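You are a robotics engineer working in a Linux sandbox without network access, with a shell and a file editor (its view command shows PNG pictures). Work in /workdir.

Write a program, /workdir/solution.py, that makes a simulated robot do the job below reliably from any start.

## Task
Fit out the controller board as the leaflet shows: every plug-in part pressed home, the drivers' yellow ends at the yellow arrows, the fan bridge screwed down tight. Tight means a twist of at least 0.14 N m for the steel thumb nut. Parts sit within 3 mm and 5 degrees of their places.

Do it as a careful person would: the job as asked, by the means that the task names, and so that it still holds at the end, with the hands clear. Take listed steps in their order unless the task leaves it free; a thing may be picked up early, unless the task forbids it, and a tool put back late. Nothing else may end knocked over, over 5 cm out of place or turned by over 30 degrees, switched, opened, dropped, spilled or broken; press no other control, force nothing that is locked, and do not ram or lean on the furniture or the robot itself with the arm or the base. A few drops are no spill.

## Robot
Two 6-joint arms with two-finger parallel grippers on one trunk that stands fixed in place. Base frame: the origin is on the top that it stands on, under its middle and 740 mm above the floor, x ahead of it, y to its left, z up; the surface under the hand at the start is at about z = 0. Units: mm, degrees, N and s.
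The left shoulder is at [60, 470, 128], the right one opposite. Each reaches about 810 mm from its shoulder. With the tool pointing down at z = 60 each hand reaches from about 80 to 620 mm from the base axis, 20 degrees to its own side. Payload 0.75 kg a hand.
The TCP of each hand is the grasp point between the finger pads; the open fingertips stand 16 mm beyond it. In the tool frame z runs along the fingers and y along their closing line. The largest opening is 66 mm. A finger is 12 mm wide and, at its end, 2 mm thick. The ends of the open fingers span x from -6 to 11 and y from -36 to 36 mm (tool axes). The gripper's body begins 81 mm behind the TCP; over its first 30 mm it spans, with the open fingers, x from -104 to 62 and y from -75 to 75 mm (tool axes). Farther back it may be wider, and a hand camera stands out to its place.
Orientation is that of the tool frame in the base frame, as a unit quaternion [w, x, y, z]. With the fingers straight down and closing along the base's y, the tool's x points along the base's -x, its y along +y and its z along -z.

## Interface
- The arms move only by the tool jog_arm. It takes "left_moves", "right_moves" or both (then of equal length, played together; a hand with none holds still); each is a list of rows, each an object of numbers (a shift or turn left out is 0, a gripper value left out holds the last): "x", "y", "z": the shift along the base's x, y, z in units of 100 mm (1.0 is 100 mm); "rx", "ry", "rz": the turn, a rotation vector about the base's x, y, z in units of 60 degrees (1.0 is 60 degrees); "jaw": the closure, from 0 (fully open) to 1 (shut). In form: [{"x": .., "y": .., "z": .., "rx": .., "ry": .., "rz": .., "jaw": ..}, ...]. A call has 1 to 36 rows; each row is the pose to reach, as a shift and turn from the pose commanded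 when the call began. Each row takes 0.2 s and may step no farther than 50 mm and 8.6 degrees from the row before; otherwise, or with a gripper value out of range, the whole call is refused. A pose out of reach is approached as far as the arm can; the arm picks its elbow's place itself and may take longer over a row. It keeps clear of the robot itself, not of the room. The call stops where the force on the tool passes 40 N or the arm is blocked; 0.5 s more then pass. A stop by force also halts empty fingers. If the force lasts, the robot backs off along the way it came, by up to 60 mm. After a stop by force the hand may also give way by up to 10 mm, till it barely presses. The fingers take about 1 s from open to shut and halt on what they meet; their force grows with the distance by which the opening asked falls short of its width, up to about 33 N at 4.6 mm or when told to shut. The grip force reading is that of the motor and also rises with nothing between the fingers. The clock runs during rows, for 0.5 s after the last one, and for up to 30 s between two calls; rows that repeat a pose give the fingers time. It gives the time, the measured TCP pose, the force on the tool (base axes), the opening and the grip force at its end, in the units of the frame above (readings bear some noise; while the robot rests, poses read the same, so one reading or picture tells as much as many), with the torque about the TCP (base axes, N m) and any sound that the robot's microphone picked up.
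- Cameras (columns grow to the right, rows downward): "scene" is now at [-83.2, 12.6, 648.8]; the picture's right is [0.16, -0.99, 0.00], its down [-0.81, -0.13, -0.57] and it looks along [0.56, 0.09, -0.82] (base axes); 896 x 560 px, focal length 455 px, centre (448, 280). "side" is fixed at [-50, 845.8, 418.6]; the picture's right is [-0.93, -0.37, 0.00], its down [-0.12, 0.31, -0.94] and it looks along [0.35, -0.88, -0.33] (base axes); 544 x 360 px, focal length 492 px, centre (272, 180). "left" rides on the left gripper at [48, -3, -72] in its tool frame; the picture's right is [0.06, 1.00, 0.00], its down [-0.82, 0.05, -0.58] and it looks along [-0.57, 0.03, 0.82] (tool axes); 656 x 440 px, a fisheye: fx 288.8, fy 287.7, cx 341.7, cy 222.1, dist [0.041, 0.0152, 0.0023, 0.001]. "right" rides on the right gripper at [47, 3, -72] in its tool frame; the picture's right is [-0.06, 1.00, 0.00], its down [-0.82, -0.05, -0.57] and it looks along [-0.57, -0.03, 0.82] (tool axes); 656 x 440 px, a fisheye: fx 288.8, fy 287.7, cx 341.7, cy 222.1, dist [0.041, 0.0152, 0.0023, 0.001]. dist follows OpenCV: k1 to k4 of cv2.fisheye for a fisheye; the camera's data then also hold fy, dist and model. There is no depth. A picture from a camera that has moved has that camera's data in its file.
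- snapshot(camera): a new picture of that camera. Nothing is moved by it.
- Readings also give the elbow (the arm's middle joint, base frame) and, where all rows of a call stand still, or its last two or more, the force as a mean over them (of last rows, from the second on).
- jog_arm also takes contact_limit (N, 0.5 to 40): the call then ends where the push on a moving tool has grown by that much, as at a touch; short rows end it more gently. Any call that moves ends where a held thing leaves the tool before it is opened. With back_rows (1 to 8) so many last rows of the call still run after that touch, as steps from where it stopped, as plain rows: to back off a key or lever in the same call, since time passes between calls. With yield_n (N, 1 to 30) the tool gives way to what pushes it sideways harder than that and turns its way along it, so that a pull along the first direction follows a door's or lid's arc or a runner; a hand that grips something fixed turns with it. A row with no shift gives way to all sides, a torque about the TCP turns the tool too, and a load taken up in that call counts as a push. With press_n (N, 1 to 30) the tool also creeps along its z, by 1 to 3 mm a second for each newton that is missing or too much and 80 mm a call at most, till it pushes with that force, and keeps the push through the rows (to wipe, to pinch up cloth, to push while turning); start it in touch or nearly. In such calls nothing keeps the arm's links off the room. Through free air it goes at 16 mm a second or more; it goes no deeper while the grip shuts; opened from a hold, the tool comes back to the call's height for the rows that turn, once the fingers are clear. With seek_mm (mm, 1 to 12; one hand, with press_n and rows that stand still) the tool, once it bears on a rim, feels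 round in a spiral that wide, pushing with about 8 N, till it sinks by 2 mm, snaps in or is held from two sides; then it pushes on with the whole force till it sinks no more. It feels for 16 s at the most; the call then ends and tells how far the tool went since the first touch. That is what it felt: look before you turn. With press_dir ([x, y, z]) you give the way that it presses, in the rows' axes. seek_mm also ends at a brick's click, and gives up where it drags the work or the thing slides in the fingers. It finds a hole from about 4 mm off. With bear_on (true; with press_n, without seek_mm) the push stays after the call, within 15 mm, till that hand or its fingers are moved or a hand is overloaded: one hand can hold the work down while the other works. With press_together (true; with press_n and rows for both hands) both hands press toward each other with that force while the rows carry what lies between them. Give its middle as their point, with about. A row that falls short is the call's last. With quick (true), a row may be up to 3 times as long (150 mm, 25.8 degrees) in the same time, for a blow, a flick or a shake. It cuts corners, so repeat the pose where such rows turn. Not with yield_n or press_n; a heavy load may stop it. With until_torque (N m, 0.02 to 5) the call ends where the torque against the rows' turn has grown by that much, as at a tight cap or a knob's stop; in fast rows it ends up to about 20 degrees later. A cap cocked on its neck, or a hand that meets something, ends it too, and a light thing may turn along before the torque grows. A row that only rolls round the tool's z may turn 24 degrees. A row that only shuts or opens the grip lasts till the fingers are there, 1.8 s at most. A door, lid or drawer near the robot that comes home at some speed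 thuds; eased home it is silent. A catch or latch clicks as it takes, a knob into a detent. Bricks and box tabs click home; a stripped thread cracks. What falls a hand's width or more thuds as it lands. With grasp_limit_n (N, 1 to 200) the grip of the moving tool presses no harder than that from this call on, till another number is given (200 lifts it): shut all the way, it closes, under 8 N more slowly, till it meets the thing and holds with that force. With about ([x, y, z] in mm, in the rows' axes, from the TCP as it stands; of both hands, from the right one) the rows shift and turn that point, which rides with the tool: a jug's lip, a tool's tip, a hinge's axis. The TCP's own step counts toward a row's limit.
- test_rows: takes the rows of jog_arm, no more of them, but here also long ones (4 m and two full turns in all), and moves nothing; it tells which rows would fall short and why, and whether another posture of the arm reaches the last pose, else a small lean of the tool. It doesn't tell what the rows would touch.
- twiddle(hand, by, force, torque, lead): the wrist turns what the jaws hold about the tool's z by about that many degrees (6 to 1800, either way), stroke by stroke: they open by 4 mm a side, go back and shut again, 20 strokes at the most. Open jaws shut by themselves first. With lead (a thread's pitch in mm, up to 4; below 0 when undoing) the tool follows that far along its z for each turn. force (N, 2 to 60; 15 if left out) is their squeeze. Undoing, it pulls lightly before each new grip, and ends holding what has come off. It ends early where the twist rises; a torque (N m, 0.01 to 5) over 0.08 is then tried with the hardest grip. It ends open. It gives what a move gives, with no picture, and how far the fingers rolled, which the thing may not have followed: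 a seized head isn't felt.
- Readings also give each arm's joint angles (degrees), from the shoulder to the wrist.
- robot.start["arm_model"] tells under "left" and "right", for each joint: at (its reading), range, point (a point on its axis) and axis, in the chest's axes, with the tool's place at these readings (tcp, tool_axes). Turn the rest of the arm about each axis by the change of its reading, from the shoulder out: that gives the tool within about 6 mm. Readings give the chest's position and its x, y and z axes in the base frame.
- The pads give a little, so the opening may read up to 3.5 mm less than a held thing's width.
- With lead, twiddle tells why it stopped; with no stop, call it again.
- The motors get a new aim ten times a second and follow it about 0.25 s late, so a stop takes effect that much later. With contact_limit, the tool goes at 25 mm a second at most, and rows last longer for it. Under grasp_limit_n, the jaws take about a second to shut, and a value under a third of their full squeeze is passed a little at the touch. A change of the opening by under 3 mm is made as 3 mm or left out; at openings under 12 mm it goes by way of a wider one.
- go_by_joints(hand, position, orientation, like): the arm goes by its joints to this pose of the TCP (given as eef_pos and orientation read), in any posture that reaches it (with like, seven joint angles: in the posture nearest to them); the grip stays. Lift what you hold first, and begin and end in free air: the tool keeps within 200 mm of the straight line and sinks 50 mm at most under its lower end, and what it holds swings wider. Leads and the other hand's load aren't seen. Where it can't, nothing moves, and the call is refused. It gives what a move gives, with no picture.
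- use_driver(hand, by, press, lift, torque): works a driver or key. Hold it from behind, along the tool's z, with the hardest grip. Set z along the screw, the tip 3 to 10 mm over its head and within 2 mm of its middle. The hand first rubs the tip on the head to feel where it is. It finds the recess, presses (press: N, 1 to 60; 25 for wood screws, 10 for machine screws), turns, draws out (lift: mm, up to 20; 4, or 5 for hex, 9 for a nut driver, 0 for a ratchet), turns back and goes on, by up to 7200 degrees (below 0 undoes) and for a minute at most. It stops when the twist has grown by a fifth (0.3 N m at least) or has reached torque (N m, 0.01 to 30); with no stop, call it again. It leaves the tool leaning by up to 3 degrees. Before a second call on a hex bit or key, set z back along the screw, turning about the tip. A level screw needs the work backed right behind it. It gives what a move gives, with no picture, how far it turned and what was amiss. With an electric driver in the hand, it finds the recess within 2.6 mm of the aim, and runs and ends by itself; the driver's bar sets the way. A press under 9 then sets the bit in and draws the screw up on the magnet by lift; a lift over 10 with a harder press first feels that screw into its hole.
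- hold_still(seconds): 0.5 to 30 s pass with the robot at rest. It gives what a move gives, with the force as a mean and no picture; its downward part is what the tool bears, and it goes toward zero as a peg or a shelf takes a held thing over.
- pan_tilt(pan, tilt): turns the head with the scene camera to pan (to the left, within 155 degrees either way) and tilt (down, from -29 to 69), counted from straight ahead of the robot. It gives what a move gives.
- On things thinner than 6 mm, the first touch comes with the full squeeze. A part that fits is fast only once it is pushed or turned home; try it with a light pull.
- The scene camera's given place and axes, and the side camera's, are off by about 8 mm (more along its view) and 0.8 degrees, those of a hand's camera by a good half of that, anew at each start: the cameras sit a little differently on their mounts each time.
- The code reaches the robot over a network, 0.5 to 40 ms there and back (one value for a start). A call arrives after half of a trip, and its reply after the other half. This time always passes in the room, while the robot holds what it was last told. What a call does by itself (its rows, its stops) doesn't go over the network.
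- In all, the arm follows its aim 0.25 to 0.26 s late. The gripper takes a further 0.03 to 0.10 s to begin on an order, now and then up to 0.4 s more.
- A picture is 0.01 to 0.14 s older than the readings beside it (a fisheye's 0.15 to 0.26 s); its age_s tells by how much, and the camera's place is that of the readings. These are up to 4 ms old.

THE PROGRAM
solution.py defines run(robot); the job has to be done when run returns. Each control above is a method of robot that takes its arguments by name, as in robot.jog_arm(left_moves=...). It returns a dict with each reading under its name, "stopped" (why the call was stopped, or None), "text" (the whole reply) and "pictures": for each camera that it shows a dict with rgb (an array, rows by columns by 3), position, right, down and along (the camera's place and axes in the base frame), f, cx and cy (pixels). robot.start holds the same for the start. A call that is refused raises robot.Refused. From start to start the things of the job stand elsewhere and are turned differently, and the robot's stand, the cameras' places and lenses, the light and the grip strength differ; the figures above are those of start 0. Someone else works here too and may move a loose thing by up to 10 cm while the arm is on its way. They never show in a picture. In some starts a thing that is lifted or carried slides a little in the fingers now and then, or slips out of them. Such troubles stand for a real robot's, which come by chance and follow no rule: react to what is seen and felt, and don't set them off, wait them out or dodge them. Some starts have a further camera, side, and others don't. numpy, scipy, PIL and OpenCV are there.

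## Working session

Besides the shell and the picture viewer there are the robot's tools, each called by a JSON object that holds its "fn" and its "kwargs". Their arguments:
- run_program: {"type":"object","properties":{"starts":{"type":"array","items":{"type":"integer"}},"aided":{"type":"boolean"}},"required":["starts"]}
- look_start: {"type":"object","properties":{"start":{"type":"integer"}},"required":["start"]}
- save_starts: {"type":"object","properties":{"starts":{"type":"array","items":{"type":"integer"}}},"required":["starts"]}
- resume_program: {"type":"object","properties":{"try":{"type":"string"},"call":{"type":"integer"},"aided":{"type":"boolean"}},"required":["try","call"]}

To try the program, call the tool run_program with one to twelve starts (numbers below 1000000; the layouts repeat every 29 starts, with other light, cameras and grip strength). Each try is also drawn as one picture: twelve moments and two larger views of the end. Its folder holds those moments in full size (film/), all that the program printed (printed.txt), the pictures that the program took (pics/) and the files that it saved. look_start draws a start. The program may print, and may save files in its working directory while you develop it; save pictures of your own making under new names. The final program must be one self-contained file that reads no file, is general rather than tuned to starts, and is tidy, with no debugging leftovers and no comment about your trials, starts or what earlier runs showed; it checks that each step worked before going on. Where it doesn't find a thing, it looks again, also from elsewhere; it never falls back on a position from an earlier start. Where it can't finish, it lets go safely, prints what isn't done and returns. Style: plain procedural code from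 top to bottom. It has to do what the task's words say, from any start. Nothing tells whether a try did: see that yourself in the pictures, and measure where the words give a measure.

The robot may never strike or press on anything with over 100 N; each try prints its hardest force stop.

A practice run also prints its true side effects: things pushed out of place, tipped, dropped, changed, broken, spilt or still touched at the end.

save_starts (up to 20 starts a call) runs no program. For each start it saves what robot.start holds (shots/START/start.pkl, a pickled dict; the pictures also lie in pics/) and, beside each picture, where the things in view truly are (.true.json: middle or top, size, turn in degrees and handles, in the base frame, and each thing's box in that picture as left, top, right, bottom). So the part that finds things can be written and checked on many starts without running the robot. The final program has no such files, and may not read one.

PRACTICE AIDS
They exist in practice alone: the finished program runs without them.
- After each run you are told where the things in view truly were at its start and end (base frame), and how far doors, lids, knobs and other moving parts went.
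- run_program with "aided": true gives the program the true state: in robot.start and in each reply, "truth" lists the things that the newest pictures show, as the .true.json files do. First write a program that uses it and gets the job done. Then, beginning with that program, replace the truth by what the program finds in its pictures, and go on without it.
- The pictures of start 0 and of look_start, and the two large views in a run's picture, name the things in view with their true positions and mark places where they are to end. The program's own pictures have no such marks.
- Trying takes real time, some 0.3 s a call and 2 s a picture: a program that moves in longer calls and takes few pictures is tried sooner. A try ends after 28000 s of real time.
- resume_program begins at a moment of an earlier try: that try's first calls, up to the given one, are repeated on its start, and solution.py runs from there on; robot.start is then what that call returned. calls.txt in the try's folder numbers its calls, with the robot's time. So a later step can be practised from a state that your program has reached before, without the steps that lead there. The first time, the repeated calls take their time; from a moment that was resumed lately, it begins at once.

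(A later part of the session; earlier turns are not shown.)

```bash
cd /workdir; head -c 3500 runs/023_start2/printed.txt; echo; cat src/b_models.py src/c_arm.py
```

```text
t: 292.6
left_eef_pos: [320.9, 86.7, 86.6]
left_orientation: [0.004, 0.997, 0.08, 0.019]
left_contact_force: [-1.1, 0.4, 1.6]
left_mean force: [-0.69, 0.85, 0.33]
left_torque: [-0.06, -0.05, -0.01]
left_finger_gap: 0.0
left_gripper_force: 16.9
left_joint angles: [56.5, 23.4, 0.0, 84.8, -1.8, 70.4, -113.9]
left_elbow: [156.1, 324.8, 380.1]
right_eef_pos: [358.0, -390.8, 255.6]
right_orientation: [0.009, -0.002, 1.0, 0.001]
right_contact_force: [0.6, 0.2, -0.6]
right_mean force: [0.15, -0.05, -0.22]
right_torque: [0.01, -0.02, 0.01]
right_finger_gap: 66.0
right_gripper_force: 0.1
right_joint angles: [15.0, -10.2, 0.0, 96.1, -0.2, 93.1, 14.8]
right_elbow: [65.0, -469.1, 434.2]
chest position: [0.1, -0.2, 128.0]
chest axes: [[1.0, 0.0, 0.0], [0.0, 1.0, 0.0], [0.0, 0.0, 1.0]]
head pan, tilt: [22.0, 58.0]
fingers rolled: 400.0
strokes: 7
stopped: the grip shut on nothing | the grip shut on nothing ['left_mean force', 'right_mean force', 'fingers rolled', 'strokes']
    [ 0.5  -2.05 11.99] 0.0 [  56.48  -55.48   73.69   -1.79   70.34 -113.76] true [321.0, 90.0, 65.0] yaw -46.0 tilt 0, off [-0.3 -0.2 -4.7] tilt 0
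t: 294.6
left_eef_pos: [320.9, 86.7, 86.6]
left_orientation: [0.004, 0.997, 0.08, 0.019]
left_contact_force: [-0.3, 0.7, 0.5]
left_mean force: [-0.46, 0.71, 0.49]
left_torque: [-0.05, -0.04, 0.0]
left_finger_gap: 0.0
left_gripper_force: 16.7
left_joint angles: [56.5, 23.4, 0.0, 84.8, -1.8, 70.4, -113.9]
left_elbow: [156.1, 324.8 | the jaws are shut, and hold nothing ['left_mean force', 'right_mean force', 'fingers rolled', 'strokes']
    [ 0.5  -2.05 11.99] 0.0 [  56.48  -55.48   73.69   -1.79   70.34 -113.76] true [321.0, 90.0, 65.0] yaw -46.0 tilt 0, off [-0.3 -0.2 -4.7] tilt 0
t: 296.7
left_eef_pos: [320.9, 86.7, 86.6]
left_orientation: [0.004, 0.997, 0.08, 0.019]
left_contact_force: [0.0, 0.6, 0.3]
left_mean force: [-0.66, 0.13, 0.77]
left_torque: [-0.02, -0.06, 0.0]
left_finger_gap: 0.0
left_gripper_force: 16.8
left_joint angles: [56.5, 23.4, 0.0, 84.8, -1.8, 70.4, -113.9]
left_elbow: [156.1, 324.8, | the jaws are shut, and hold nothing ['left_mean force', 'right_mean force', 'fingers rolled', 'strokes']
    [ 0.5  -2.05 11.99] 0.0 [  56.48  -55.48   73.69   -1.79   70.34 -113.76] true [321.0, 90.0, 65.0] yaw -46.0 tilt 0, off [-0.3 -0.2 -4.7] tilt 0
t: 298.7
left_eef_pos: [320.9, 86.7, 86.6]
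left_orientation: [0.004, 0.997, 0.08, 0.018]
left_contact_force: [-0.1, 1.1, 0.8]
left_mean force: [-0.63, 0.47, 0.83]
left_torque: [-0.04, -0.02, -0.01]
left_finger_gap: 0.0
left_gripper_force: 17.3
left_joint angles: [56.5, 23.4, 0.0, 84.8, -1.8, 70.4, -113.9]
left_elbow: [156.1, 324 | the jaws are shut, and hold nothing ['left_mean force', 'right_mean force', 'fingers rolled', 'strokes']
    [ 0.45 -2.06 12.  ] 0.0 [  56.44  -55.44   73.63   -1.68   70.41 -113.84] true [321.0, 90.0, 65.0] yaw -46.0 tilt 0, off [-0.3 -0.2 -4.7] tilt 0
t: 300.8
left_eef_pos: [320.9, 86.7, 86.6]
left_orientation: [0.004, 0.997, 0.08, 0.018]
left_contact_force: [-1.1, 0.1, 0.7]
left_mean force: [-0.11, 0.43, 0.85]
left_torque: [-0.02, -0.06, 0.01]
left_finger_gap: 0.0
left_gripper_force: 17.1
left_joint angles: [56.5, 23.4, 0.0, 84.8, -1.7, 70.4, -113.9]
left_elbow: [156.1, 324. | the jaws are shut, and hold nothing ['left_mean force', 'right_mean force', 'fingers rolled', 'strokes']
    [ 0.45 -2.06 12.  ] 0.0 [  56.44  -55.44   73.63   -1.68   70.41 -113.84] true [321.0, 90.0, 65.0] yaw -46.0 tilt 0, off [-0.3 -0.2 -4.7] tilt 0



# ---------------------------------------------------------------- the things of the job

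# Each paint's red, green and blue, how much its shade varies and how much it gleams.
PAINTS = {
    "mat": (77, 110, 159, 0.28, 0.001), "holder": (188, 189, 189, 0.38, 0.013), "pcb": (30, 98, 56, 0.3, 0.05),
    "steel": (135, 138, 141, 0.45, 0.2), "brass": (80, 85, 20, 0.8, 0.004), "yellow": (185, 160, 25, 0.5, 0.04),
    "socket": (52, 54, 51, 1.2, 0.002), "hole": (36, 36, 35, 1.5, 0.002), "red socket": (127, 48, 41, 0.4, 0.025),
    "blue socket": (48, 81, 135, 0.6, 0.006), "green socket": (47, 98, 57, 0.8, 0.004), "teal": (68, 107, 118, 0.3, 0.003),
    "orange socket": (125, 66, 20, 0.8, 0.015), "finger": (30, 30, 29, 0.9, 0.002), "black": (46, 47, 47, 1.2, 0.003),
    "navy": (48, 82, 155, 0.85, 0.004), "groove": (20, 34, 68, 0.9, 0.002), "purple": (69, 43, 105, 0.45, 0.03),
    "gold": (125, 100, 35, 0.7, 0.018), "copper": (85, 56, 38, 1.0, 0.008), "red": (185, 42, 33, 0.45, 0.03),
    "blue": (54, 114, 200, 0.42, 0.018), "green": (76, 155, 94, 0.55, 0.006), "orange": (188, 104, 52, 0.55, 0.03),
    "grey": (152, 153, 156, 0.45, 0.003), "cream": (171, 166, 154, 0.55, 0.04), "tray": (151, 37, 36, 0.55, 0.005),
    "paper": (209, 212, 204, 0.6, 0.009), "wood": (215, 185, 135, 0.35, 0.002)}
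PAINT_NAMES = list(PAINTS)
PAINT_COLOURS = np.array(list(PAINTS.values()))[:, :3]
SHINY = np.array([name in ("steel", "brass", "gold", "copper") for name in PAINTS])

PCB_TOP, SOCKET_TOP, POST_TOP, STUD_TOP = 12.0, 22.0, 47.7, 66.5
DRIVER_SOCKETS = [(36, 48), (36, 16), (36, -16), (36, -48)]
POSTS = [(36, 80), (36, -80)]
SOCKETS = {"red fuse": (-6, 70), "blue fuse": (-6, 26), "relay": (-6, -22), "memory stick": (-6, -70),
           "green plug": (-44, 55), "orange plug": (-44, 0), "black plug": (-44, -55)}
STICK_POCKET = (-22, -26.2, 16.8)
PLUG_WIDTHS = {"green plug": 20, "orange plug": 15, "black plug": 10}


def socket_solids(x, y, length, width, heights, paint, slots):
    """A block with slots (offset in y, length, width) marked on its top."""
    top = heights[1]
    return [block(x, y, length, width, heights, paint)] + \
        [block(x, y + offset, along, across, (top - 0.5, top + 0.03), "hole", "mark") for offset, along, across in slots]


def board_solids():
    heights = (PCB_TOP, SOCKET_TOP)
    solids = [block(0, 0, 130.5, 198.5, (0, 10.3), "steel"), block(0, 0, 123.7, 191.7, (10.3, PCB_TOP), "pcb"),
              block(0, 0, 175.2, 23.2, (0, 2.7), "steel")]
    solids += [cylinder(x, 0, 4.8, (2.7, 6), "steel") for x in (-77, 77)]
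    for x, y in DRIVER_SOCKETS:
        solids += socket_solids(x, y, 23.8, 18.8, heights, "socket", [(6.35, 20, 2.3), (-6.35, 20, 2.3)])
        solids.append(prism([(15.8, y - 7.5), (23.1, y), (15.8, y + 7.5)], (PCB_TOP - 0.5, PCB_TOP + 0.03), "yellow", "mark"))
    for colour in ("red", "blue"):
        solids += socket_solids(*SOCKETS[colour + " fuse"], 10.8, 23.8, heights, colour + " socket", [(0, 2.2, 16)])
    solids += socket_solids(*SOCKETS["relay"], 17.8, 25.8, heights, "socket", [(6.5, 7.8, 2.3), (-6.5, 7.8, 2.3)])
    solids += socket_solids(*SOCKETS["memory stick"], 9.8, 17.8, heights, "socket", [(0, 6, 13.6)])
    for name, paint in zip(PLUG_WIDTHS, ("green socket", "orange socket", "socket")):
        width = PLUG_WIDTHS[name]
        solids += socket_solids(*SOCKETS[name], 11.8, width + 4.1, heights, paint, [(0, 7.9, width + 0.7)])
    for x, y in POSTS:
        solids += [cylinder(x, y, 4.8, (PCB_TOP, POST_TOP), "brass"), cylinder(x, y, 2.3, (POST_TOP, STUD_TOP), "steel")]
    return solids + [cylinder(-44, y, 3.9, (PCB_TOP, 20.5), "black") for y in (85, -85)]


def driver_holder_solids():
    solids = [block(0, 0, 169.8, 100, (0, 5.6), "holder")]
    for y in (26, -26):
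        for x in (0, 50):
            solids += socket_solids(x, y, 27.6, 22.6, (5.6, 11.9), "holder", [(6.35, 20, 2.3), (-6.35, 20, 2.3)])
        solids.append(cylinder(-55, y, 2, (5.6, 10), "holder"))
    return solids


def plug_holder_solids():
    heights = (5.6, 14)
    solids = [block(0, 0, 169.8, 100, (0, 5.6), "holder")]
    for y in (26, -26):
        solids += socket_solids(-62, y, 9.8, 24, heights, "holder", [(0, 2.2, 16)])
    solids += socket_solids(-22, 26, 15.4, 23, heights, "holder", [(6.5, 7.8, 2.3), (-6.5, 7.8, 2.3)])
    solids += socket_solids(*STICK_POCKET[:2], 13.6, 20.5, (5.6, 16), "holder", [(0, 6, 13.6)])
    for x, y, width in ((22, 26, 20), (22, -26, 15), (64, 0, 10)):
        solids += socket_solids(x, y, 15.5, width + 8.2, heights, "holder", [(0, 7.9, width + 0.7)])
    return solids


def bridge_solids():
    solids = [block(0, 0, 44, 183.6, (0, 6), "teal"), block(0, 0, 39.2, 39.2, (6, 21), "black"),
              cylinder(0, 0, 8.3, (20.5, 21.03), "steel", "mark")]
    solids += [cylinder(0, y, 2.9, (-0.03, 6.03), "hole", "mark") for y in (80, -80)]
    return solids + [cylinder(x, y, 2.6, (20.5, 21.03), "steel", "mark", 8) for x in (16, -16) for y in (16, -16)]


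def rest_solids():
    return [block(0, 0, 30, 150, (0, 3), "holder")] + [block(0, y, 50, 10, (0, 12), "holder") for y in (56, -56)]


def tray_solids():
    return [block(0, 0, 170, 100, (0, 2), "tray")] + [block(x, 0, 2, 100, (2, 24), "tray") for x in (84, -84)] \
        + [block(0, y, 166, 2, (2, 24), "tray") for y in (49, -49)]


def leaflet_solids():
    """A leaning sheet and the room behind it, from its lower edge."""
    return [loft([(0, -210, 0), (200, -210, 0), (200, 210, 0), (0, 210, 0)],
                 [(152, -210, 260), (200, -210, 260), (200, 210, 260), (152, 210, 260)], "paper")]


def bench_solids():
    """The bare top beside the mat, from the mat's edge."""
    return [box((-400, 400), (-300, 0), (-1, 0.05), "wood", "mark"), box((-400, 400), (-300, 0), (-2, -1), "wood", "hull")]


def finger_solids(side):
    """A finger in the tool's frame when the jaws are shut."""
    sections = [[(x, side * y, z) for x, y in ((x0, y0), (x1, y0), (x1, y1), (x0, y1))] for x0, x1, y0, y1, z in
                ((-1.7, 8.2, 0, 2, 16.3), (-19.3, 17.4, 5, 25.7, -32), (-26, 30, 6.5, 26, -42), (-26, 31, 8, 26, -81))]
    return [loft(near, far, "finger") for near, far in zip(sections, sections[1:])]


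# A part's frame has its origin where it bears on its socket, and the board's axes once it is home.

def driver_solids():
    solids = [box((-5.2, 10.1), (-7.6, 7.6), (2.4, 4.05), "purple"), box((-10.2, -5.2), (-7.6, 7.6), (2.35, 4.95), "yellow"),
              box((-4.5, 9.4), (-6.35, 6.35), (4.05, 17), "navy")]
    solids += [block(2.45, y, 13.96, 1.6, (7, 17.03), "groove", "mark") for y in (np.arange(4) - 1.5) * 2.85]
    for y in (-6.35, 6.35):
        solids += [block(0, y, 20.15, 2.45, (0, 2.4), "black"), block(0, y, 18.6, 0.9, (-6.1, 0), "gold", "hull")]
        solids += [block(x, y, 0.8, 0.8, (-6.1, 0), "gold", "mark") for x in (np.arange(8) - 3.5) * 2.54]
    return solids


def fuse_solids(paint):
    return [block(0, 0, 4.6, 18.8, (0, 12.2), paint)] + [block(0, y, 0.5, 5.4, (-6.8, 0), "steel") for y in (-4.65, 4.65)]


def relay_solids():
    return [block(0, 0, 14.9, 22.8, (0, 24.8), "grey")] + [block(0, y, 6.1, 1, (-7.9, 0), "copper") for y in (-6.5, 6.5)]


def stick_solids():
    return [block(0, 0, 7.5, 16, (0, 32.2), "cream"), block(0, 0, 4.5, 12, (-10.4, 0), "steel")]


def plug_solids(paint, width):
    solids = [block(0, 0, 11.7, width, (0, 13.9), paint), block(0, 0, 6.4, width - 0.75, (-8.1, 0), paint)]
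    for y in np.arange(2.5 - width / 2, width / 2, 5):
        solids += [box((-5.88, 5.88), (y - 1.45, y + 1.45), (4.15, 7.45), "hole", "mark"),
                   cylinder(0, y, 1.6, (13.5, 13.93), "steel", "mark", 8)]
    return solids


def nut_solids():
    return [cylinder(0, 0, 9.65, (4, 13.1), "steel", sides=16), cylinder(0, 0, 7, (0, 4), "steel"),
            cylinder(0, 0, 2.9, (12.5, 13.13), "hole", "mark"), cylinder(0, 0, 2.7, (-0.03, 0.5), "hole", "mark")]


PART_SOLIDS = {"driver": driver_solids(), "red fuse": fuse_solids("red"), "blue fuse": fuse_solids("blue"),
               "relay": relay_solids(), "memory stick": stick_solids(), "nut": nut_solids(),
               **{name: plug_solids(name.split()[0], width) for name, width in PLUG_WIDTHS.items()}}
SHAPES = {kind: make_shape(solids, 2.0) for kind, solids in PART_SOLIDS.items()}
SHAPES.update({kind: make_shape(solids, 5.0) for kind, solids in (
    ("board", board_solids()), ("driver holder", driver_holder_solids()), ("plug holder", plug_holder_solids()),
    ("bridge", bridge_solids()), ("rest", rest_solids()), ("tray", tray_solids()), ("leaflet", leaflet_solids()),
    ("bench", bench_solids()))})
FAINTNESS = {"memory stick": 2.0}
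FINGERS = {side: make_shape(finger_solids(side), 3.0) for side in (1, -1)}


def make_thing(kind, place):
    return Record(kind=kind, shape=SHAPES[kind], pose=place)


# ---------------------------------------------------------------- the arms: geometry and calibration

JOINT_AXES = np.array([-Z, Y, Y, -X, Y, -X])
TOOL_TURN = np.array([-Z, Y, X]).T
FULL_GAP = 66.0
# How far off may be: six joint zeros and two sags (degrees), the arm's foot and its camera's mount (mm, radians).
ERROR_SPREAD = np.array([1.0, 0.7, 0.7, 3, 3, 3, 0.5, 0.5, 8, 8, 2, 0.004, 0.004, 0.002, 3, 3, 7, 0.008, 0.008, 0.008])
FRICTION = np.array([0.2, 1.0, 0.42, 0.4, 0.28, 0.3])
MODEL_NOISE = np.array([0.7, 0.7, 0.7, 0.003, 0.003, 0.003])


def read_tool(reply, hand):
    w, x, y, z = reply[hand + "_orientation"]
    return pose(Rotation.from_quat([x, y, z, w]).as_matrix(), reply[hand + "_eef_pos"])


def read_camera(picture):
    axes = np.array([picture["right"], picture["down"], picture["along"]]).T
    return pose(Rotation.from_matrix(axes).as_matrix(), picture["position"])


def make_arm(start, hand):
    model = start["arm_model"][hand]
    chest = pose(np.array(start["chest axes"]).T, start["chest position"])
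    shoulder, elbow, wrist, tcp = carry(chest, [model["point"][1], model["point"][3], model["point"][5], model["tcp"]])
    arm = Record(hand=hand, shoulder=shoulder, links=[0, norm(elbow - shoulder), norm(wrist - elbow), 0, 0, norm(tcp - wrist)],
                 errors=np.zeros(len(ERROR_SPREAD)), doubt=np.diag(ERROR_SPREAD ** 2), sightings=[], fix=None, held=None,
                 command=read_tool(start, hand), gap=start[hand + "_finger_gap"], jaw=0.0,
                 in_step=False, leads=np.c_[[0, -0.5, -0.4, 0, -0.1, 0], FRICTION],
                 lead_doubts=np.array([np.diag([0.5, 0.3]) ** 2 * friction for friction in FRICTION]))
    readings, ranges = np.delete(model["at"], 2), np.delete(model["range"], 2, 0)
    arm.joints = joints_for(arm, arm.command, readings)
    arm.senses = np.sign(np.sum(np.delete(model["axis"], 2, 0) @ chest[:3, :3].T * chain(arm, arm.joints)[2], 1))
    arm.zeros = arm.joints - arm.senses * readings
    arm.limits = np.sort(arm.senses[:, None] * ranges, 1) + arm.zeros[:, None]
    arm.home = np.array([15 * np.sign(shoulder[1]), -88, 85, 0, 93, 15 * np.sign(shoulder[1])])
    arm.mount = inverse(arm.command) @ read_camera(start["pictures"][hand])
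    arm.grip = inverse(arm.mount)
    return arm


def chain(arm, joints):
    """The tool's pose at these joint angles, with each joint's place and axis."""
    turn, point, points, axes = np.eye(3), arm.shoulder, [], []
    for axis, angle, link in zip(JOINT_AXES, joints, arm.links):
        points.append(point)
        axes.append(turn @ axis)
        turn = turn @ turn_about(axis, angle)
        point = point + link * turn[:, 0]
    return pose(turn @ TOOL_TURN, point), np.array(points), np.array(axes)


def joints_for(arm, tools, like):
    """The joint angles for tool poses, in the posture nearest to like; nan where it is too far."""
    _, upper, fore, _, _, hand = arm.links
    x, y, z = np.moveaxis(tools[..., :3, 3] - hand * tools[..., :3, 2] - arm.shoulder, -1, 0)
    bend = (x * x + y * y + z * z - upper ** 2 - fore ** 2) / (2 * upper * fore)
    waist, elbow = np.arctan2(y, x), np.arccos(np.where(np.abs(bend) <= 1, bend, np.nan))
    lift = -np.arctan2(z, np.hypot(x, y)) - np.arctan2(fore * np.sin(elbow), upper + fore * bend)
    across = np.stack([-np.sin(waist), np.cos(waist), 0 * waist], -1)
    along = np.cos(lift + elbow)[..., None] * np.cross(across, Z) - np.sin(lift + elbow)[..., None] * Z
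    rest = np.stack([along, across, np.cross(along, across)], -2) @ tools[..., :3, :3] @ TOOL_TURN.T
    joints = np.degrees(np.stack([-waist, lift, elbow, np.arctan2(-rest[..., 1, 0], -rest[..., 2, 0]),
                                  np.arccos(np.clip(rest[..., 0, 0], -1, 1)), np.arctan2(-rest[..., 0, 1], rest[..., 0, 2])], -1))
    flipped = wrapped(joints * [1, 1, 1, 1, -1, 1] + [0, 0, 0, 180, 0, 180])
    ways = [np.abs(posture - like)[..., 3:5].sum(-1, keepdims=True) for posture in (joints, flipped)]
    return np.where(ways[1] < ways[0], flipped, joints)


def wrapped(degrees):
    return (degrees + 180) % 360 - 180


def sags(joints):
    """How strongly gravity bends the shoulder and the elbow, roughly from 0 to 1."""
    upper, fore = np.cos(np.radians([joints[..., 1], joints[..., 1] + joints[..., 2]]))
    return np.stack([0.55 * upper + 0.45 * fore, fore], -1)


def joint_errors(arm, joints):
    return arm.errors[:6] + (arm.errors[6:8] * sags(joints)) @ np.eye(2, 6, 1)


def true_foot(arm):
    return shift(*arm.shoulder) @ nudged(np.eye(4), arm.errors[8:14]) @ shift(*-arm.shoulder)


def true_mount(arm):
    return arm.mount @ nudged(np.eye(4), arm.errors[14:])


def model_camera(arm, joints):
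    """Where the hand's camera truly is at these joint readings, and how each of the arm's errors nudges it."""
    tool, points, axes = chain(arm, joints + joint_errors(arm, joints))
    camera = true_foot(arm) @ tool @ true_mount(arm)
    by_joint = np.radians(np.c_[np.cross(axes, camera[:3, 3] - points), axes])
    by_foot = np.r_[np.eye(3, 6), np.c_[np.cross(np.eye(3), camera[:3, 3] - arm.shoulder), np.eye(3)]]
    return camera, np.r_[by_joint, by_joint[1:3] * sags(joints)[:, None], by_foot, np.kron(np.eye(2), camera[:3, :3].T)].T


def calibrate(arm, rounds):
    """Fits the arm's errors to the places at which its camera has found itself."""
    for _ in range(rounds):
        matrix, pull = np.diag(ERROR_SPREAD ** -2), -arm.errors * ERROR_SPREAD ** -2
        for sighting in arm.sightings:
            camera, moves = model_camera(arm, sighting.joints)
            miss = step_between(camera, sighting.pose)
            weighted = moves.T @ sighting.certainty / np.sqrt(1 + (miss @ sighting.certainty @ miss) / 30)
            matrix, pull = matrix + weighted @ moves, pull + weighted @ miss
        arm.doubt = inverse(matrix)
        arm.errors = arm.errors + arm.doubt @ pull


def local_fix(arm, camera):
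    """What the last picture showed the model to be off by, fading with the way from where it was taken."""
    if arm.fix is None:
        return np.zeros(6)
    return arm.fix.step * np.exp(-(distance(camera, arm.fix.camera) / 150) ** 2 - (angle_between(camera, arm.fix.camera) / 45) ** 2)


def tool_at(arm, joints=None):
    """The true pose of the tool at some joint readings, by default the present ones."""
    camera = model_camera(arm, arm.joints if joints is None else joints)[0]
    return nudged(camera, local_fix(arm, camera)) @ arm.grip


def joints_to(arm, tools, like):
    """The joint readings at which the tool truly has these poses."""
    cameras = tools @ inverse(arm.grip)
    if cameras.ndim == 2:
        cameras = nudged(cameras, -local_fix(arm, cameras))
    joints = joints_for(arm, inverse(true_foot(arm)) @ cameras @ inverse(true_mount(arm)), like)
    return joints - joint_errors(arm, joints)


def joint_room(arm, joints):
    """How many degrees are left to the nearest joint limit or to a straight elbow or wrist; below zero out of reach."""
    room = np.minimum(joints - arm.limits[:, 0] - [0, 0, 27, 0, 0, 0], arm.limits[:, 1] - joints).min(-1)
    return np.nan_to_num(np.minimum(room, np.abs(joints[..., 4]) - 14), nan=-99)


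def fingers_at(tool, gap):
    return [Record(kind="finger", shape=FINGERS[side], pose=tool @ shift(0, side * gap / 2, 0)) for side in (1, -1)]
```

```bash
cd /workdir; cat src/h_move.py src/j_travel.py src/m_act.py
```

```text
# ---------------------------------------------------------------- moving the arms

TIP = np.array([3.2, 0, 16.3])
ROW_MM, ROW_DEGREES, ROW_COUNT = 46, 8.2, 36


def take_reply(job, reply):
    job.reply = reply
    for arm in job.arms.values():
        readings = np.delete(reply[arm.hand + "_joint angles"], 2)
        arm.joints = joints_for(arm, read_tool(reply, arm.hand), arm.senses * readings + arm.zeros)
        arm.gap = reply[arm.hand + "_finger_gap"]
    return reply


def between(first, last, share):
    return nudged(first, share * step_between(first, last))


def play(job, arm, commands, jaw=None, **options):
    """Sends commanded poses as rows, split where they step too far. Returns the last reply."""
    poses = [arm.command]
    for command in commands:
        first = poses[-1]
        count = int(max(distance(first, command) / ROW_MM, angle_between(first, command) / ROW_DEGREES)) + 1
        poses += [between(first, command, k / count) for k in range(1, count + 1)]
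    arm.jaw = arm.jaw if jaw is None else jaw
    for first in range(1, len(poses), ROW_COUNT):
        batch = poses[first:first + ROW_COUNT]
        steps = [step_between(arm.command, command) / np.repeat([100, np.radians(60)], 3) for command in batch]
        rows = [dict(zip(("x", "y", "z", "rx", "ry", "rz"), step.tolist())) for step in steps]
        if jaw is not None:
            rows[0]["jaw"] = float(jaw)
        reply = take_reply(job, job.robot.jog_arm(**{arm.hand + "_moves": rows}, **options))
        arm.command = batch[-1]
        if reply["stopped"] or "press_n" in options:
            log(job, "stop", arm.hand, reply["stopped"], reply[arm.hand + "_contact_force"])  # dev
            swing(job, arm, arm.joints, rest=False)
            return reply
    return reply


def resting_command(arm):
    """The command at which the joints have no pull to leave their places."""
    return chain(arm, arm.joints + arm.leads[:, 0])[0]


def swing(job, arm, joints, rest=True):
    """Moves by the joints. This also makes the commanded pose a known one again after a stop."""
    first = arm.joints
    sides = np.sign(joints - first) * (np.abs(joints - first) > 0.3)
    aim = joints + arm.leads[:, 0] + sides * arm.leads[:, 1]
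    command = chain(arm, aim)[0]
    x, y, z, w = Rotation.from_matrix(command[:3, :3]).as_quat()
    reply = take_reply(job, job.robot.go_by_joints(hand=arm.hand, position=command[:3, 3].tolist(), orientation=[w, x, y, z],
                                                   like=np.insert(arm.senses * (aim - arm.zeros), 2, 0).tolist()))
    arm.command, arm.in_step = (resting_command(arm), False) if reply["stopped"] else (command, True)
    if rest and not reply["stopped"]:
        play(job, arm, [chain(arm, joints + arm.leads[:, 0])[0]])
        learn_leads(arm, first, joints, sides * (np.abs(joints - first) > 3), 0.2)
    return not reply["stopped"]


def learn_leads(arm, first, wanted, sides, noise=0.08):
    """Updates, for each joint, how far it sags and how far friction holds it back."""
    for joint, side in enumerate(sides):
        doubt = arm.lead_doubts[joint]
        doubt += np.diag([0.3, 0.1]) ** 2 * min(1, 0.01 + np.abs(wanted - first).max() / 90) * FRICTION[joint]
        if side:
            along = np.array([1, side])
            gain = doubt @ along / (along @ doubt @ along + noise ** 2)
            arm.leads[joint] += gain * np.clip(wanted[joint] - arm.joints[joint], -1, 1)
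            doubt -= np.outer(gain, along @ doubt)


def drive(job, arm, path, jaw=None, holds=2, relax=True, **options):
    """Takes the joints along a path of readings, aiming each past its friction, and lets them rest at the end."""
    first = arm.joints
    aims, last, sides = [], first, np.zeros(6)
    for joints in path:
        moved = np.abs(joints - last) > 0.025
        sides, last = np.where(moved, np.sign(joints - last), sides), np.where(moved, joints, last)
        aims.append(joints + arm.leads[:, 0] + sides * arm.leads[:, 1])
    aims += aims[-1:] * holds + [path[-1] + arm.leads[:, 0]] * relax
    reply = play(job, arm, [chain(arm, aim)[0] for aim in aims], jaw, **options)
    if arm.in_step and holds and not reply["stopped"]:
        learn_leads(arm, first, path[-1], sides)
    return reply


def line_path(arm, joints, tool, step):
    """Joint readings that take the tool straight from where it is at joints to a pose."""
    first, path = tool_at(arm, joints), [joints]
    count = int(max(distance(first, tool) / step, angle_between(first, tool) / 7)) + 1
    for k in range(1, count + 1):
        path.append(joints_to(arm, between(first, tool, k / count), path[-1]))
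    return path[1:]


def tip_miss(arm, tool):
    return carry(tool_at(arm), TIP) - carry(tool, TIP)


def settle(job, arm, tool, within, tries=4):
    """Brings the fingertips to a pose to within so many mm, by small corrections."""
    for _ in range(tries):
        if norm(tip_miss(arm, tool)) < within and angle_between(tool_at(arm), tool) < 0.5 + within / 2:
            break
        drive(job, arm, line_path(arm, arm.joints, tool, 6))


def glide(job, arm, tool, step=12, **options):
    """Takes the tool along a straight line, so many mm a row."""
    return drive(job, arm, line_path(arm, arm.joints, tool, step), **options)


def creep(job, arm, tool, limit):
    """Goes slowly to a pose, or till a touch. The joints' friction can pass for one, so it goes on while it gains ground."""
    for _ in range(4):
        left = norm(tip_miss(arm, tool))
        if not glide(job, arm, tool, 3, contact_limit=limit)["stopped"]:
            return True
        if norm(tip_miss(arm, tool)) > left - 1:
            break
    return False


def set_jaws(job, arm, opening):
    return play(job, arm, [arm.command], 1 - opening / FULL_GAP)


# ---------------------------------------------------------------- getting from place to place

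UPRIGHT_WRIST = np.array([0, 0, 0, 0, 60, 0])


def obstacle(solids, place):
    return Record(kind="obstacle", pose=place, shape=Record(firm=solids, bulk=planes_of(solids)))


def surroundings(job, board):
    """What the hands keep away from without looking: the robot itself and all that lies beside the board's work place."""
    robot = [cylinder(0, 0, 52, (0, 16), "black"), cylinder(0, 0, 36, (0, 900), "black")]
    for arm in job.arms.values():
        robot += [cylinder(*arm.shoulder[:2], 104, (0, 25), "black"), cylinder(*arm.shoulder[:2], 80, (0, 200), "black")]
    beside = [box((-200, 140), (-600, -290), (0, 42), "paper"), box((-200, 222), (365, 600), (0, 130), "paper")]
    return [obstacle(robot, np.eye(4)), obstacle(beside, board), obstacle(leaflet_solids(), board @ shift(192, 450, 0))]


def room_maps(job, *without):
    things = [thing for thing in job.things if not any(thing is other for other in without)]
    return relief([*job.surroundings, *things] + [job.board] * (job.board is not None))


def carried_points(arm):
    return carry(arm.held.in_hand, arm.held.shape.edges.points[::6]) if arm.held else np.zeros((0, 3))


def way_is_clear(job, arm, maps, stops):
    """Whether the hand passes over all things and by the other hand, going by its joints from stop to stop."""
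    path = np.concatenate([np.linspace(a, b, int(np.abs((b - a) / [2, 2, 2, 4, 4, 8]).max()) + 2) for a, b in zip(stops, stops[1:])])
    tools = np.array([model_camera(arm, joints)[0] for joints in path]) @ arm.grip
    other = other_arm(job, arm)
    rooms = np.minimum(hand_headroom(maps, tools, arm.gap, carried_points(arm)), bodies_apart(tool_at(other), tools) - 10)
    near = norm(tools[:, :3, 3] - tool_at(other)[:3, 3], axis=1) < 160
    if near.any():
        rooms[near] = np.minimum(rooms[near], hands_apart(tool_at(other), other.gap, tools[near], np.full(near.sum(), arm.gap), 100) - 14)
    leaving = norm(tools[:, :3, 3] - tools[0, :3, 3], axis=1) < 25
    return (rooms > np.where(leaving, min(rooms[0] - 2, 3), 3)).all()


def route(job, arm, maps, goal):
    """Stops on a clear way to these joints, or None. The shoulder lifts the arm as far as is needed."""
    for rises in sorted(itertools.product((0, 5, 10, 18, 30), repeat=2), key=sum):
        stops = [joints - rise * np.eye(6)[1] for joints, rise in zip((arm.joints, goal), rises) if rise] + [goal]
        if way_is_clear(job, arm, maps, [arm.joints, *stops]):
            return stops


def travel(job, arm, maps, goal):
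    """Takes an arm to these joints by a clear way, sending the other one home if it is in the way."""
    stops, other = route(job, arm, maps, goal), other_arm(job, arm)
    if stops is None and not other.held and np.abs(other.joints - other.home).max() > 5:
        go_home(job, other, maps)
        stops = route(job, arm, maps, goal)
    return stops is not None and follow(job, arm, stops)


def follow(job, arm, stops):
    try:
        return all(swing(job, arm, joints, rest=joints is stops[-1]) for joints in stops)
    except job.robot.Refused:
        return False


def go_home(job, arm, maps):
    stops = route(job, arm, maps, arm.home)
    return stops is not None and follow(job, arm, stops)


def viewing_poses(arm, target, reach, headings, slopes, raised=15):
    """The tool poses at which the camera sees target from this far, raised degrees above the picture's middle.

    It looks toward each heading (degrees about z), each slope (degrees) away from straight down."""
    turns = np.array([turn_about(Z, heading) @ turn_about(Y, -slope) @ frame(-Z, Y) for heading in headings for slope in slopes])
    return np.array([pose(turn @ turn_about(X, -raised), target - reach * turn[:, 2]) for turn in turns]) @ arm.grip


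def look_at(job, arm, maps, target, reach, heading, slope=20, leeway=40):
    """A view of target from about this side, or None if the hand cannot get there."""
    turns, leans = np.linspace(-leeway, leeway, 2 * (leeway // 20) + 1), np.array([0, -8, 8, -16, 16, 26])
    tools = viewing_poses(arm, target, reach, heading + turns, slope + leans)
    joints = joints_to(arm, tools, UPRIGHT_WRIST)
    costs = np.add.outer(np.abs(turns), 1.5 * np.abs(leans)).ravel()
    costs[(joint_room(arm, joints) < 3) | (hand_headroom(maps, tools, arm.gap, carried_points(arm)) < 8)] = np.inf
    for index in np.argsort(costs)[:3]:
        if costs[index] < np.inf and travel(job, arm, maps, joints[index]):
            return look(job, arm)


# ---------------------------------------------------------------- looking closely, taking up and laying down

def known_but(job, thing=None):
    return [job.board] + [other for other in job.things if other is not thing]


def forget(job, thing):
    job.things = [other for other in job.things if other is not thing]


def close_views(job, point, turns=(-100, 0, 100), reach=135, slope=22, arm=None):
    """Views of a point from several sides, by the nearer hand."""
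    arm, maps, views = arm or job.arms["left" if point[1] > 45 else "right"], room_maps(job), []
    outward = np.degrees(np.arctan2(point[1] - arm.shoulder[1], point[0] - arm.shoulder[0]))
    for turn in turns:
        for further in (0, 40, 95):
            view = look_at(job, arm, maps, point, reach + further, outward + turn, slope)
            if view:
                views.append(view)
                break
    return views


def inspect(job, thing):
    """Measures a thing's pose in close views. Returns it, or None if it is not there."""
    centre, known = centre_of(thing), known_but(job, thing)
    views = close_views(job, centre, reach=190 if thing.kind == "bridge" else 135)
    forget(job, thing)
    if len(views) < 2:
        return None
    if thing.kind == "bridge":
        found = best_fit([make_thing("bridge", thing.pose), find_bridge(views, known)], views, known, FREE)
        found.trust = found.met - 0.3
    else:
        patches = [make_patch(view, centre, known) for view in views]
        found = judged(thing.kind, [thing.pose, *likely_poses(thing.kind, patches, centre)], views, known, patches)
    log(job, "inspect", thing.kind, "trust %.2f met %.2f" % (found.trust, found.met), check(job, found), shots=(views, found, known))  # dev
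    if found.trust < 0.05:
        return None
    job.things.append(found)
    return found


def in_tool_axes(tool, diagonal):
    axes = np.kron(np.eye(2), tool[:3, :3])
    return axes @ np.diag(diagonal) @ axes.T


def sight_held(job, arm):
    """Measures how the part in a hand lies between its fingers. Returns whether it is there."""
    held = arm.held
    if not held.width - 4 < arm.gap < held.width + 1.5 or arm.gap < 1:
        log(job, "gap wrong", arm.gap, held.width)  # dev
        return False
    view, known = look(job, arm), known_but(job) + fingers_at(tool_at(other_arm(job, arm)), other_arm(job, arm).gap)
    guess, anchor = view.tool @ held.in_hand, view.tool @ held.gripped
    prior = in_tool_axes(view.tool, np.array([2, 0.3, 1.5, 0.02, 0.25, 0.02]) ** -2)
    if held.kind == "bridge":
        found = make_thing("bridge", guess)
        found.met = refine(found, [view], known, (10, 7, 5, 3, 2, 1.5, 1.2), prior, anchor)
    else:
        patches = [make_patch(view, carry(guess, held.shape.middle), known)]
        guesses = [guess, *nearby_poses(held.kind, patches, guess, in_tool_axes(view.tool, [1, 0, 1, 0, 1, 0]))]
        found = judged(held.kind, guesses, [view], known, patches, prior=prior, anchor=anchor)
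    held.in_hand = inverse(view.tool) @ found.pose
    log(job, "held", arm.hand, "met %.2f gap %.1f" % (found.met, arm.gap), "moved", deg(step_between(held.gripped, held.in_hand)), "fix", deg(arm.fix.step), shots=([view], found, known))  # dev
    return found.met > 0.2


def hover(job, arm, maps, tool, way):
    """Travels to a pose that lies off tool along way, as near as is clear of things."""
    for back in (STANDOFF * 0.6, STANDOFF, STANDOFF * 1.5, STANDOFF * 2):
        start = shift(*(back * way)) @ tool
        joints = joints_to(arm, start, UPRIGHT_WRIST)
        if joint_room(arm, joints) > 0 and hand_headroom(maps, start, arm.gap, carried_points(arm)) > 6 and travel(job, arm, maps, joints):
            return True
    log(job, "no way to hover", arm.hand)  # dev
    return False


def withdraw(job, arm, way):
    """Moves the tool straight along way till it is clear of things."""
    tool, maps = tool_at(arm), room_maps(job)
    ends = [shift(*(back * way)) @ tool for back in (30, 45, 60, 80)]
    ends = [end for end in ends if joint_room(arm, joints_to(arm, end, arm.joints)) > -12]
    clear = [end for end in ends if hand_headroom(maps, end, arm.gap, carried_points(arm)) > 5]
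    if ends:
        glide(job, arm, (clear + ends[-1:])[0], 8, holds=0)


def reach_for(job, arm, thing, grip, known, spread):
    """Closes in on a thing from a little way off, following it in the hand's pictures, and grips it. Returns whether it holds."""
    prior, anchor = np.diag(np.repeat(spread, 3) ** -2.0), thing.pose
    for back in (11, 0):
        view = look(job, arm)
        thing.met = refine(thing, [view], known, prior=prior, anchor=anchor)
        log(job, "reach", arm.hand, back, "met %.2f" % thing.met, deg(step_between(anchor, thing.pose)), "fix", deg(arm.fix.step), shots=([view], thing, known))  # dev
        if thing.met < 0.2:
            return False
        tool = thing.pose @ grip.tools @ shift(0, 0, -back)
        if back:
            glide(job, arm, tool, 8, jaw=1 - grip.openings / FULL_GAP)
            settle(job, arm, tool, 0.6, 2)
        elif creep(job, arm, tool, 10):
            settle(job, arm, tool, 0.6, 2)
    log(job, "at grip", tool[:3, :3].T @ tip_miss(arm, tool), "gap", arm.gap, "F", job.reply[arm.hand + "_contact_force"])  # dev
    if norm(tip_miss(arm, tool)) > 3:
        return False
    set_jaws(job, arm, 0)
    gripped = inverse(tool_at(arm)) @ thing.pose
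    gripped[:3, :3] = grip.tools[:3, :3].T
    gripped[1, 3] = inverse(grip.tools)[1, 3]
    log(job, "shut", arm.gap, "of", grip.widths)  # dev
    if not grip.widths - 4 < arm.gap < grip.widths + 1.5 or arm.gap < 1:
        set_jaws(job, arm, grip.openings)
        return False
    arm.held = Record(kind=thing.kind, shape=thing.shape, width=grip.widths, in_hand=gripped, gripped=gripped)
    return True


def take_up(job, arm, thing, grip):
    """Lifts a thing with this grip. Returns whether the hand has it."""
    tool = thing.pose @ grip.tools
    if not hover(job, arm, room_maps(job), tool, -tool[:3, 2]):
        return False
    if not reach_for(job, arm, thing, grip, known_but(job, thing), (0.6, 0.015)):
        leave(job, arm)
        return False
    forget(job, thing)
    withdraw(job, arm, Z)
    return True


def leave(job, arm):
    """Draws the empty hand back and opens it."""
    arm.held = None
    withdraw(job, arm, -tool_at(arm)[:3, 2])
    set_jaws(job, arm, FULL_GAP)


def let_go(job, arm, spare=8):
    """Opens the hand. What it held is noted where it is left."""
    thing = make_thing(arm.held.kind, tool_at(arm) @ arm.held.in_hand)
    set_jaws(job, arm, opening_for(arm.held.width, spare))
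    job.things.append(thing)
    leave(job, arm)
    return thing


def lay_down(job, arm):
    """Lays what a hand holds on a free spot of the mat."""
    maps = room_maps(job)
    for place in resting_places(job, arm, maps):
        if hover(job, arm, maps, place @ inverse(arm.held.in_hand), Z):
            tool = place @ inverse(arm.held.in_hand)
            glide(job, arm, shift(0, 0, 6) @ tool, 8)
            glide(job, arm, tool, 2)
            log(job, "lay down", place[:3, 3], "up", place[2, :3], "slant %.0f" % slants(tool), tip_miss(arm, tool))  # dev
            return let_go(job, arm)
    log(job, "nowhere to lay down")  # dev


def hand_over(job, finals):
    """Passes the part in the right hand to the left one. Returns whether the left one has it."""
    left, right, maps = job.arms["left"], job.arms["right"], room_maps(job)
    if np.abs(left.joints - left.home).max() > 5 and tool_at(left)[1, 3] < 250:
        go_home(job, left, maps)
    for _ in range(2):
        giver = inverse(right.held.in_hand)
        takers = takers_for(giver, right.held.width, distinct(finals, 300))
        options = ((select(takers, index), place) for index in range(min(len(takers.worths), 8))
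                   for place in meeting_places(job, maps, giver, takers.tools[index]))
        grip = next((grip for grip, place in options if travel(job, right, maps, joints_to(right, place @ giver, UPRIGHT_WRIST))), None)
        log(job, "takers", len(takers.worths), grip is not None)  # dev
        if grip is None or not sight_held(job, right):
            return False
        if norm(step_between(giver, inverse(right.held.in_hand)) * np.repeat([1, 10], 3)) < 1.2:
            break
    grip.openings = opening_for(grip.widths, 6)
    part = make_thing(right.held.kind, tool_at(right) @ right.held.in_hand)
    log(job, "meeting", part.pose[:3, 3], "q", right.joints.round(), "slants", slants(tool_at(right)).round(), slants(part.pose @ grip.tools).round(), "worth %.2f hold %.2f" % (grip.worths, grip.holds))  # dev
    set_jaws(job, left, 30)
    stations = [joints_to(left, part.pose @ grip.tools @ shift(0, 0, -back), UPRIGHT_WRIST) for back in (STANDOFF, 80, 120)]
    if not any(joint_room(left, joints) > 0 and travel(job, left, maps, joints) for joints in stations):
        log(job, "taker has no way")  # dev
        return False
    if not reach_for(job, left, part, grip, known_but(job) + fingers_at(tool_at(right), right.gap), (1.5, 0.012)):
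        leave(job, left)
        return False
    set_jaws(job, right, opening_for(right.held.width, 8))
    right.held = None
    glide(job, right, tool_at(right) @ shift(0, 0, -STANDOFF), 8, holds=0)
    go_home(job, right, maps)
    set_jaws(job, right, FULL_GAP)
    return True
```

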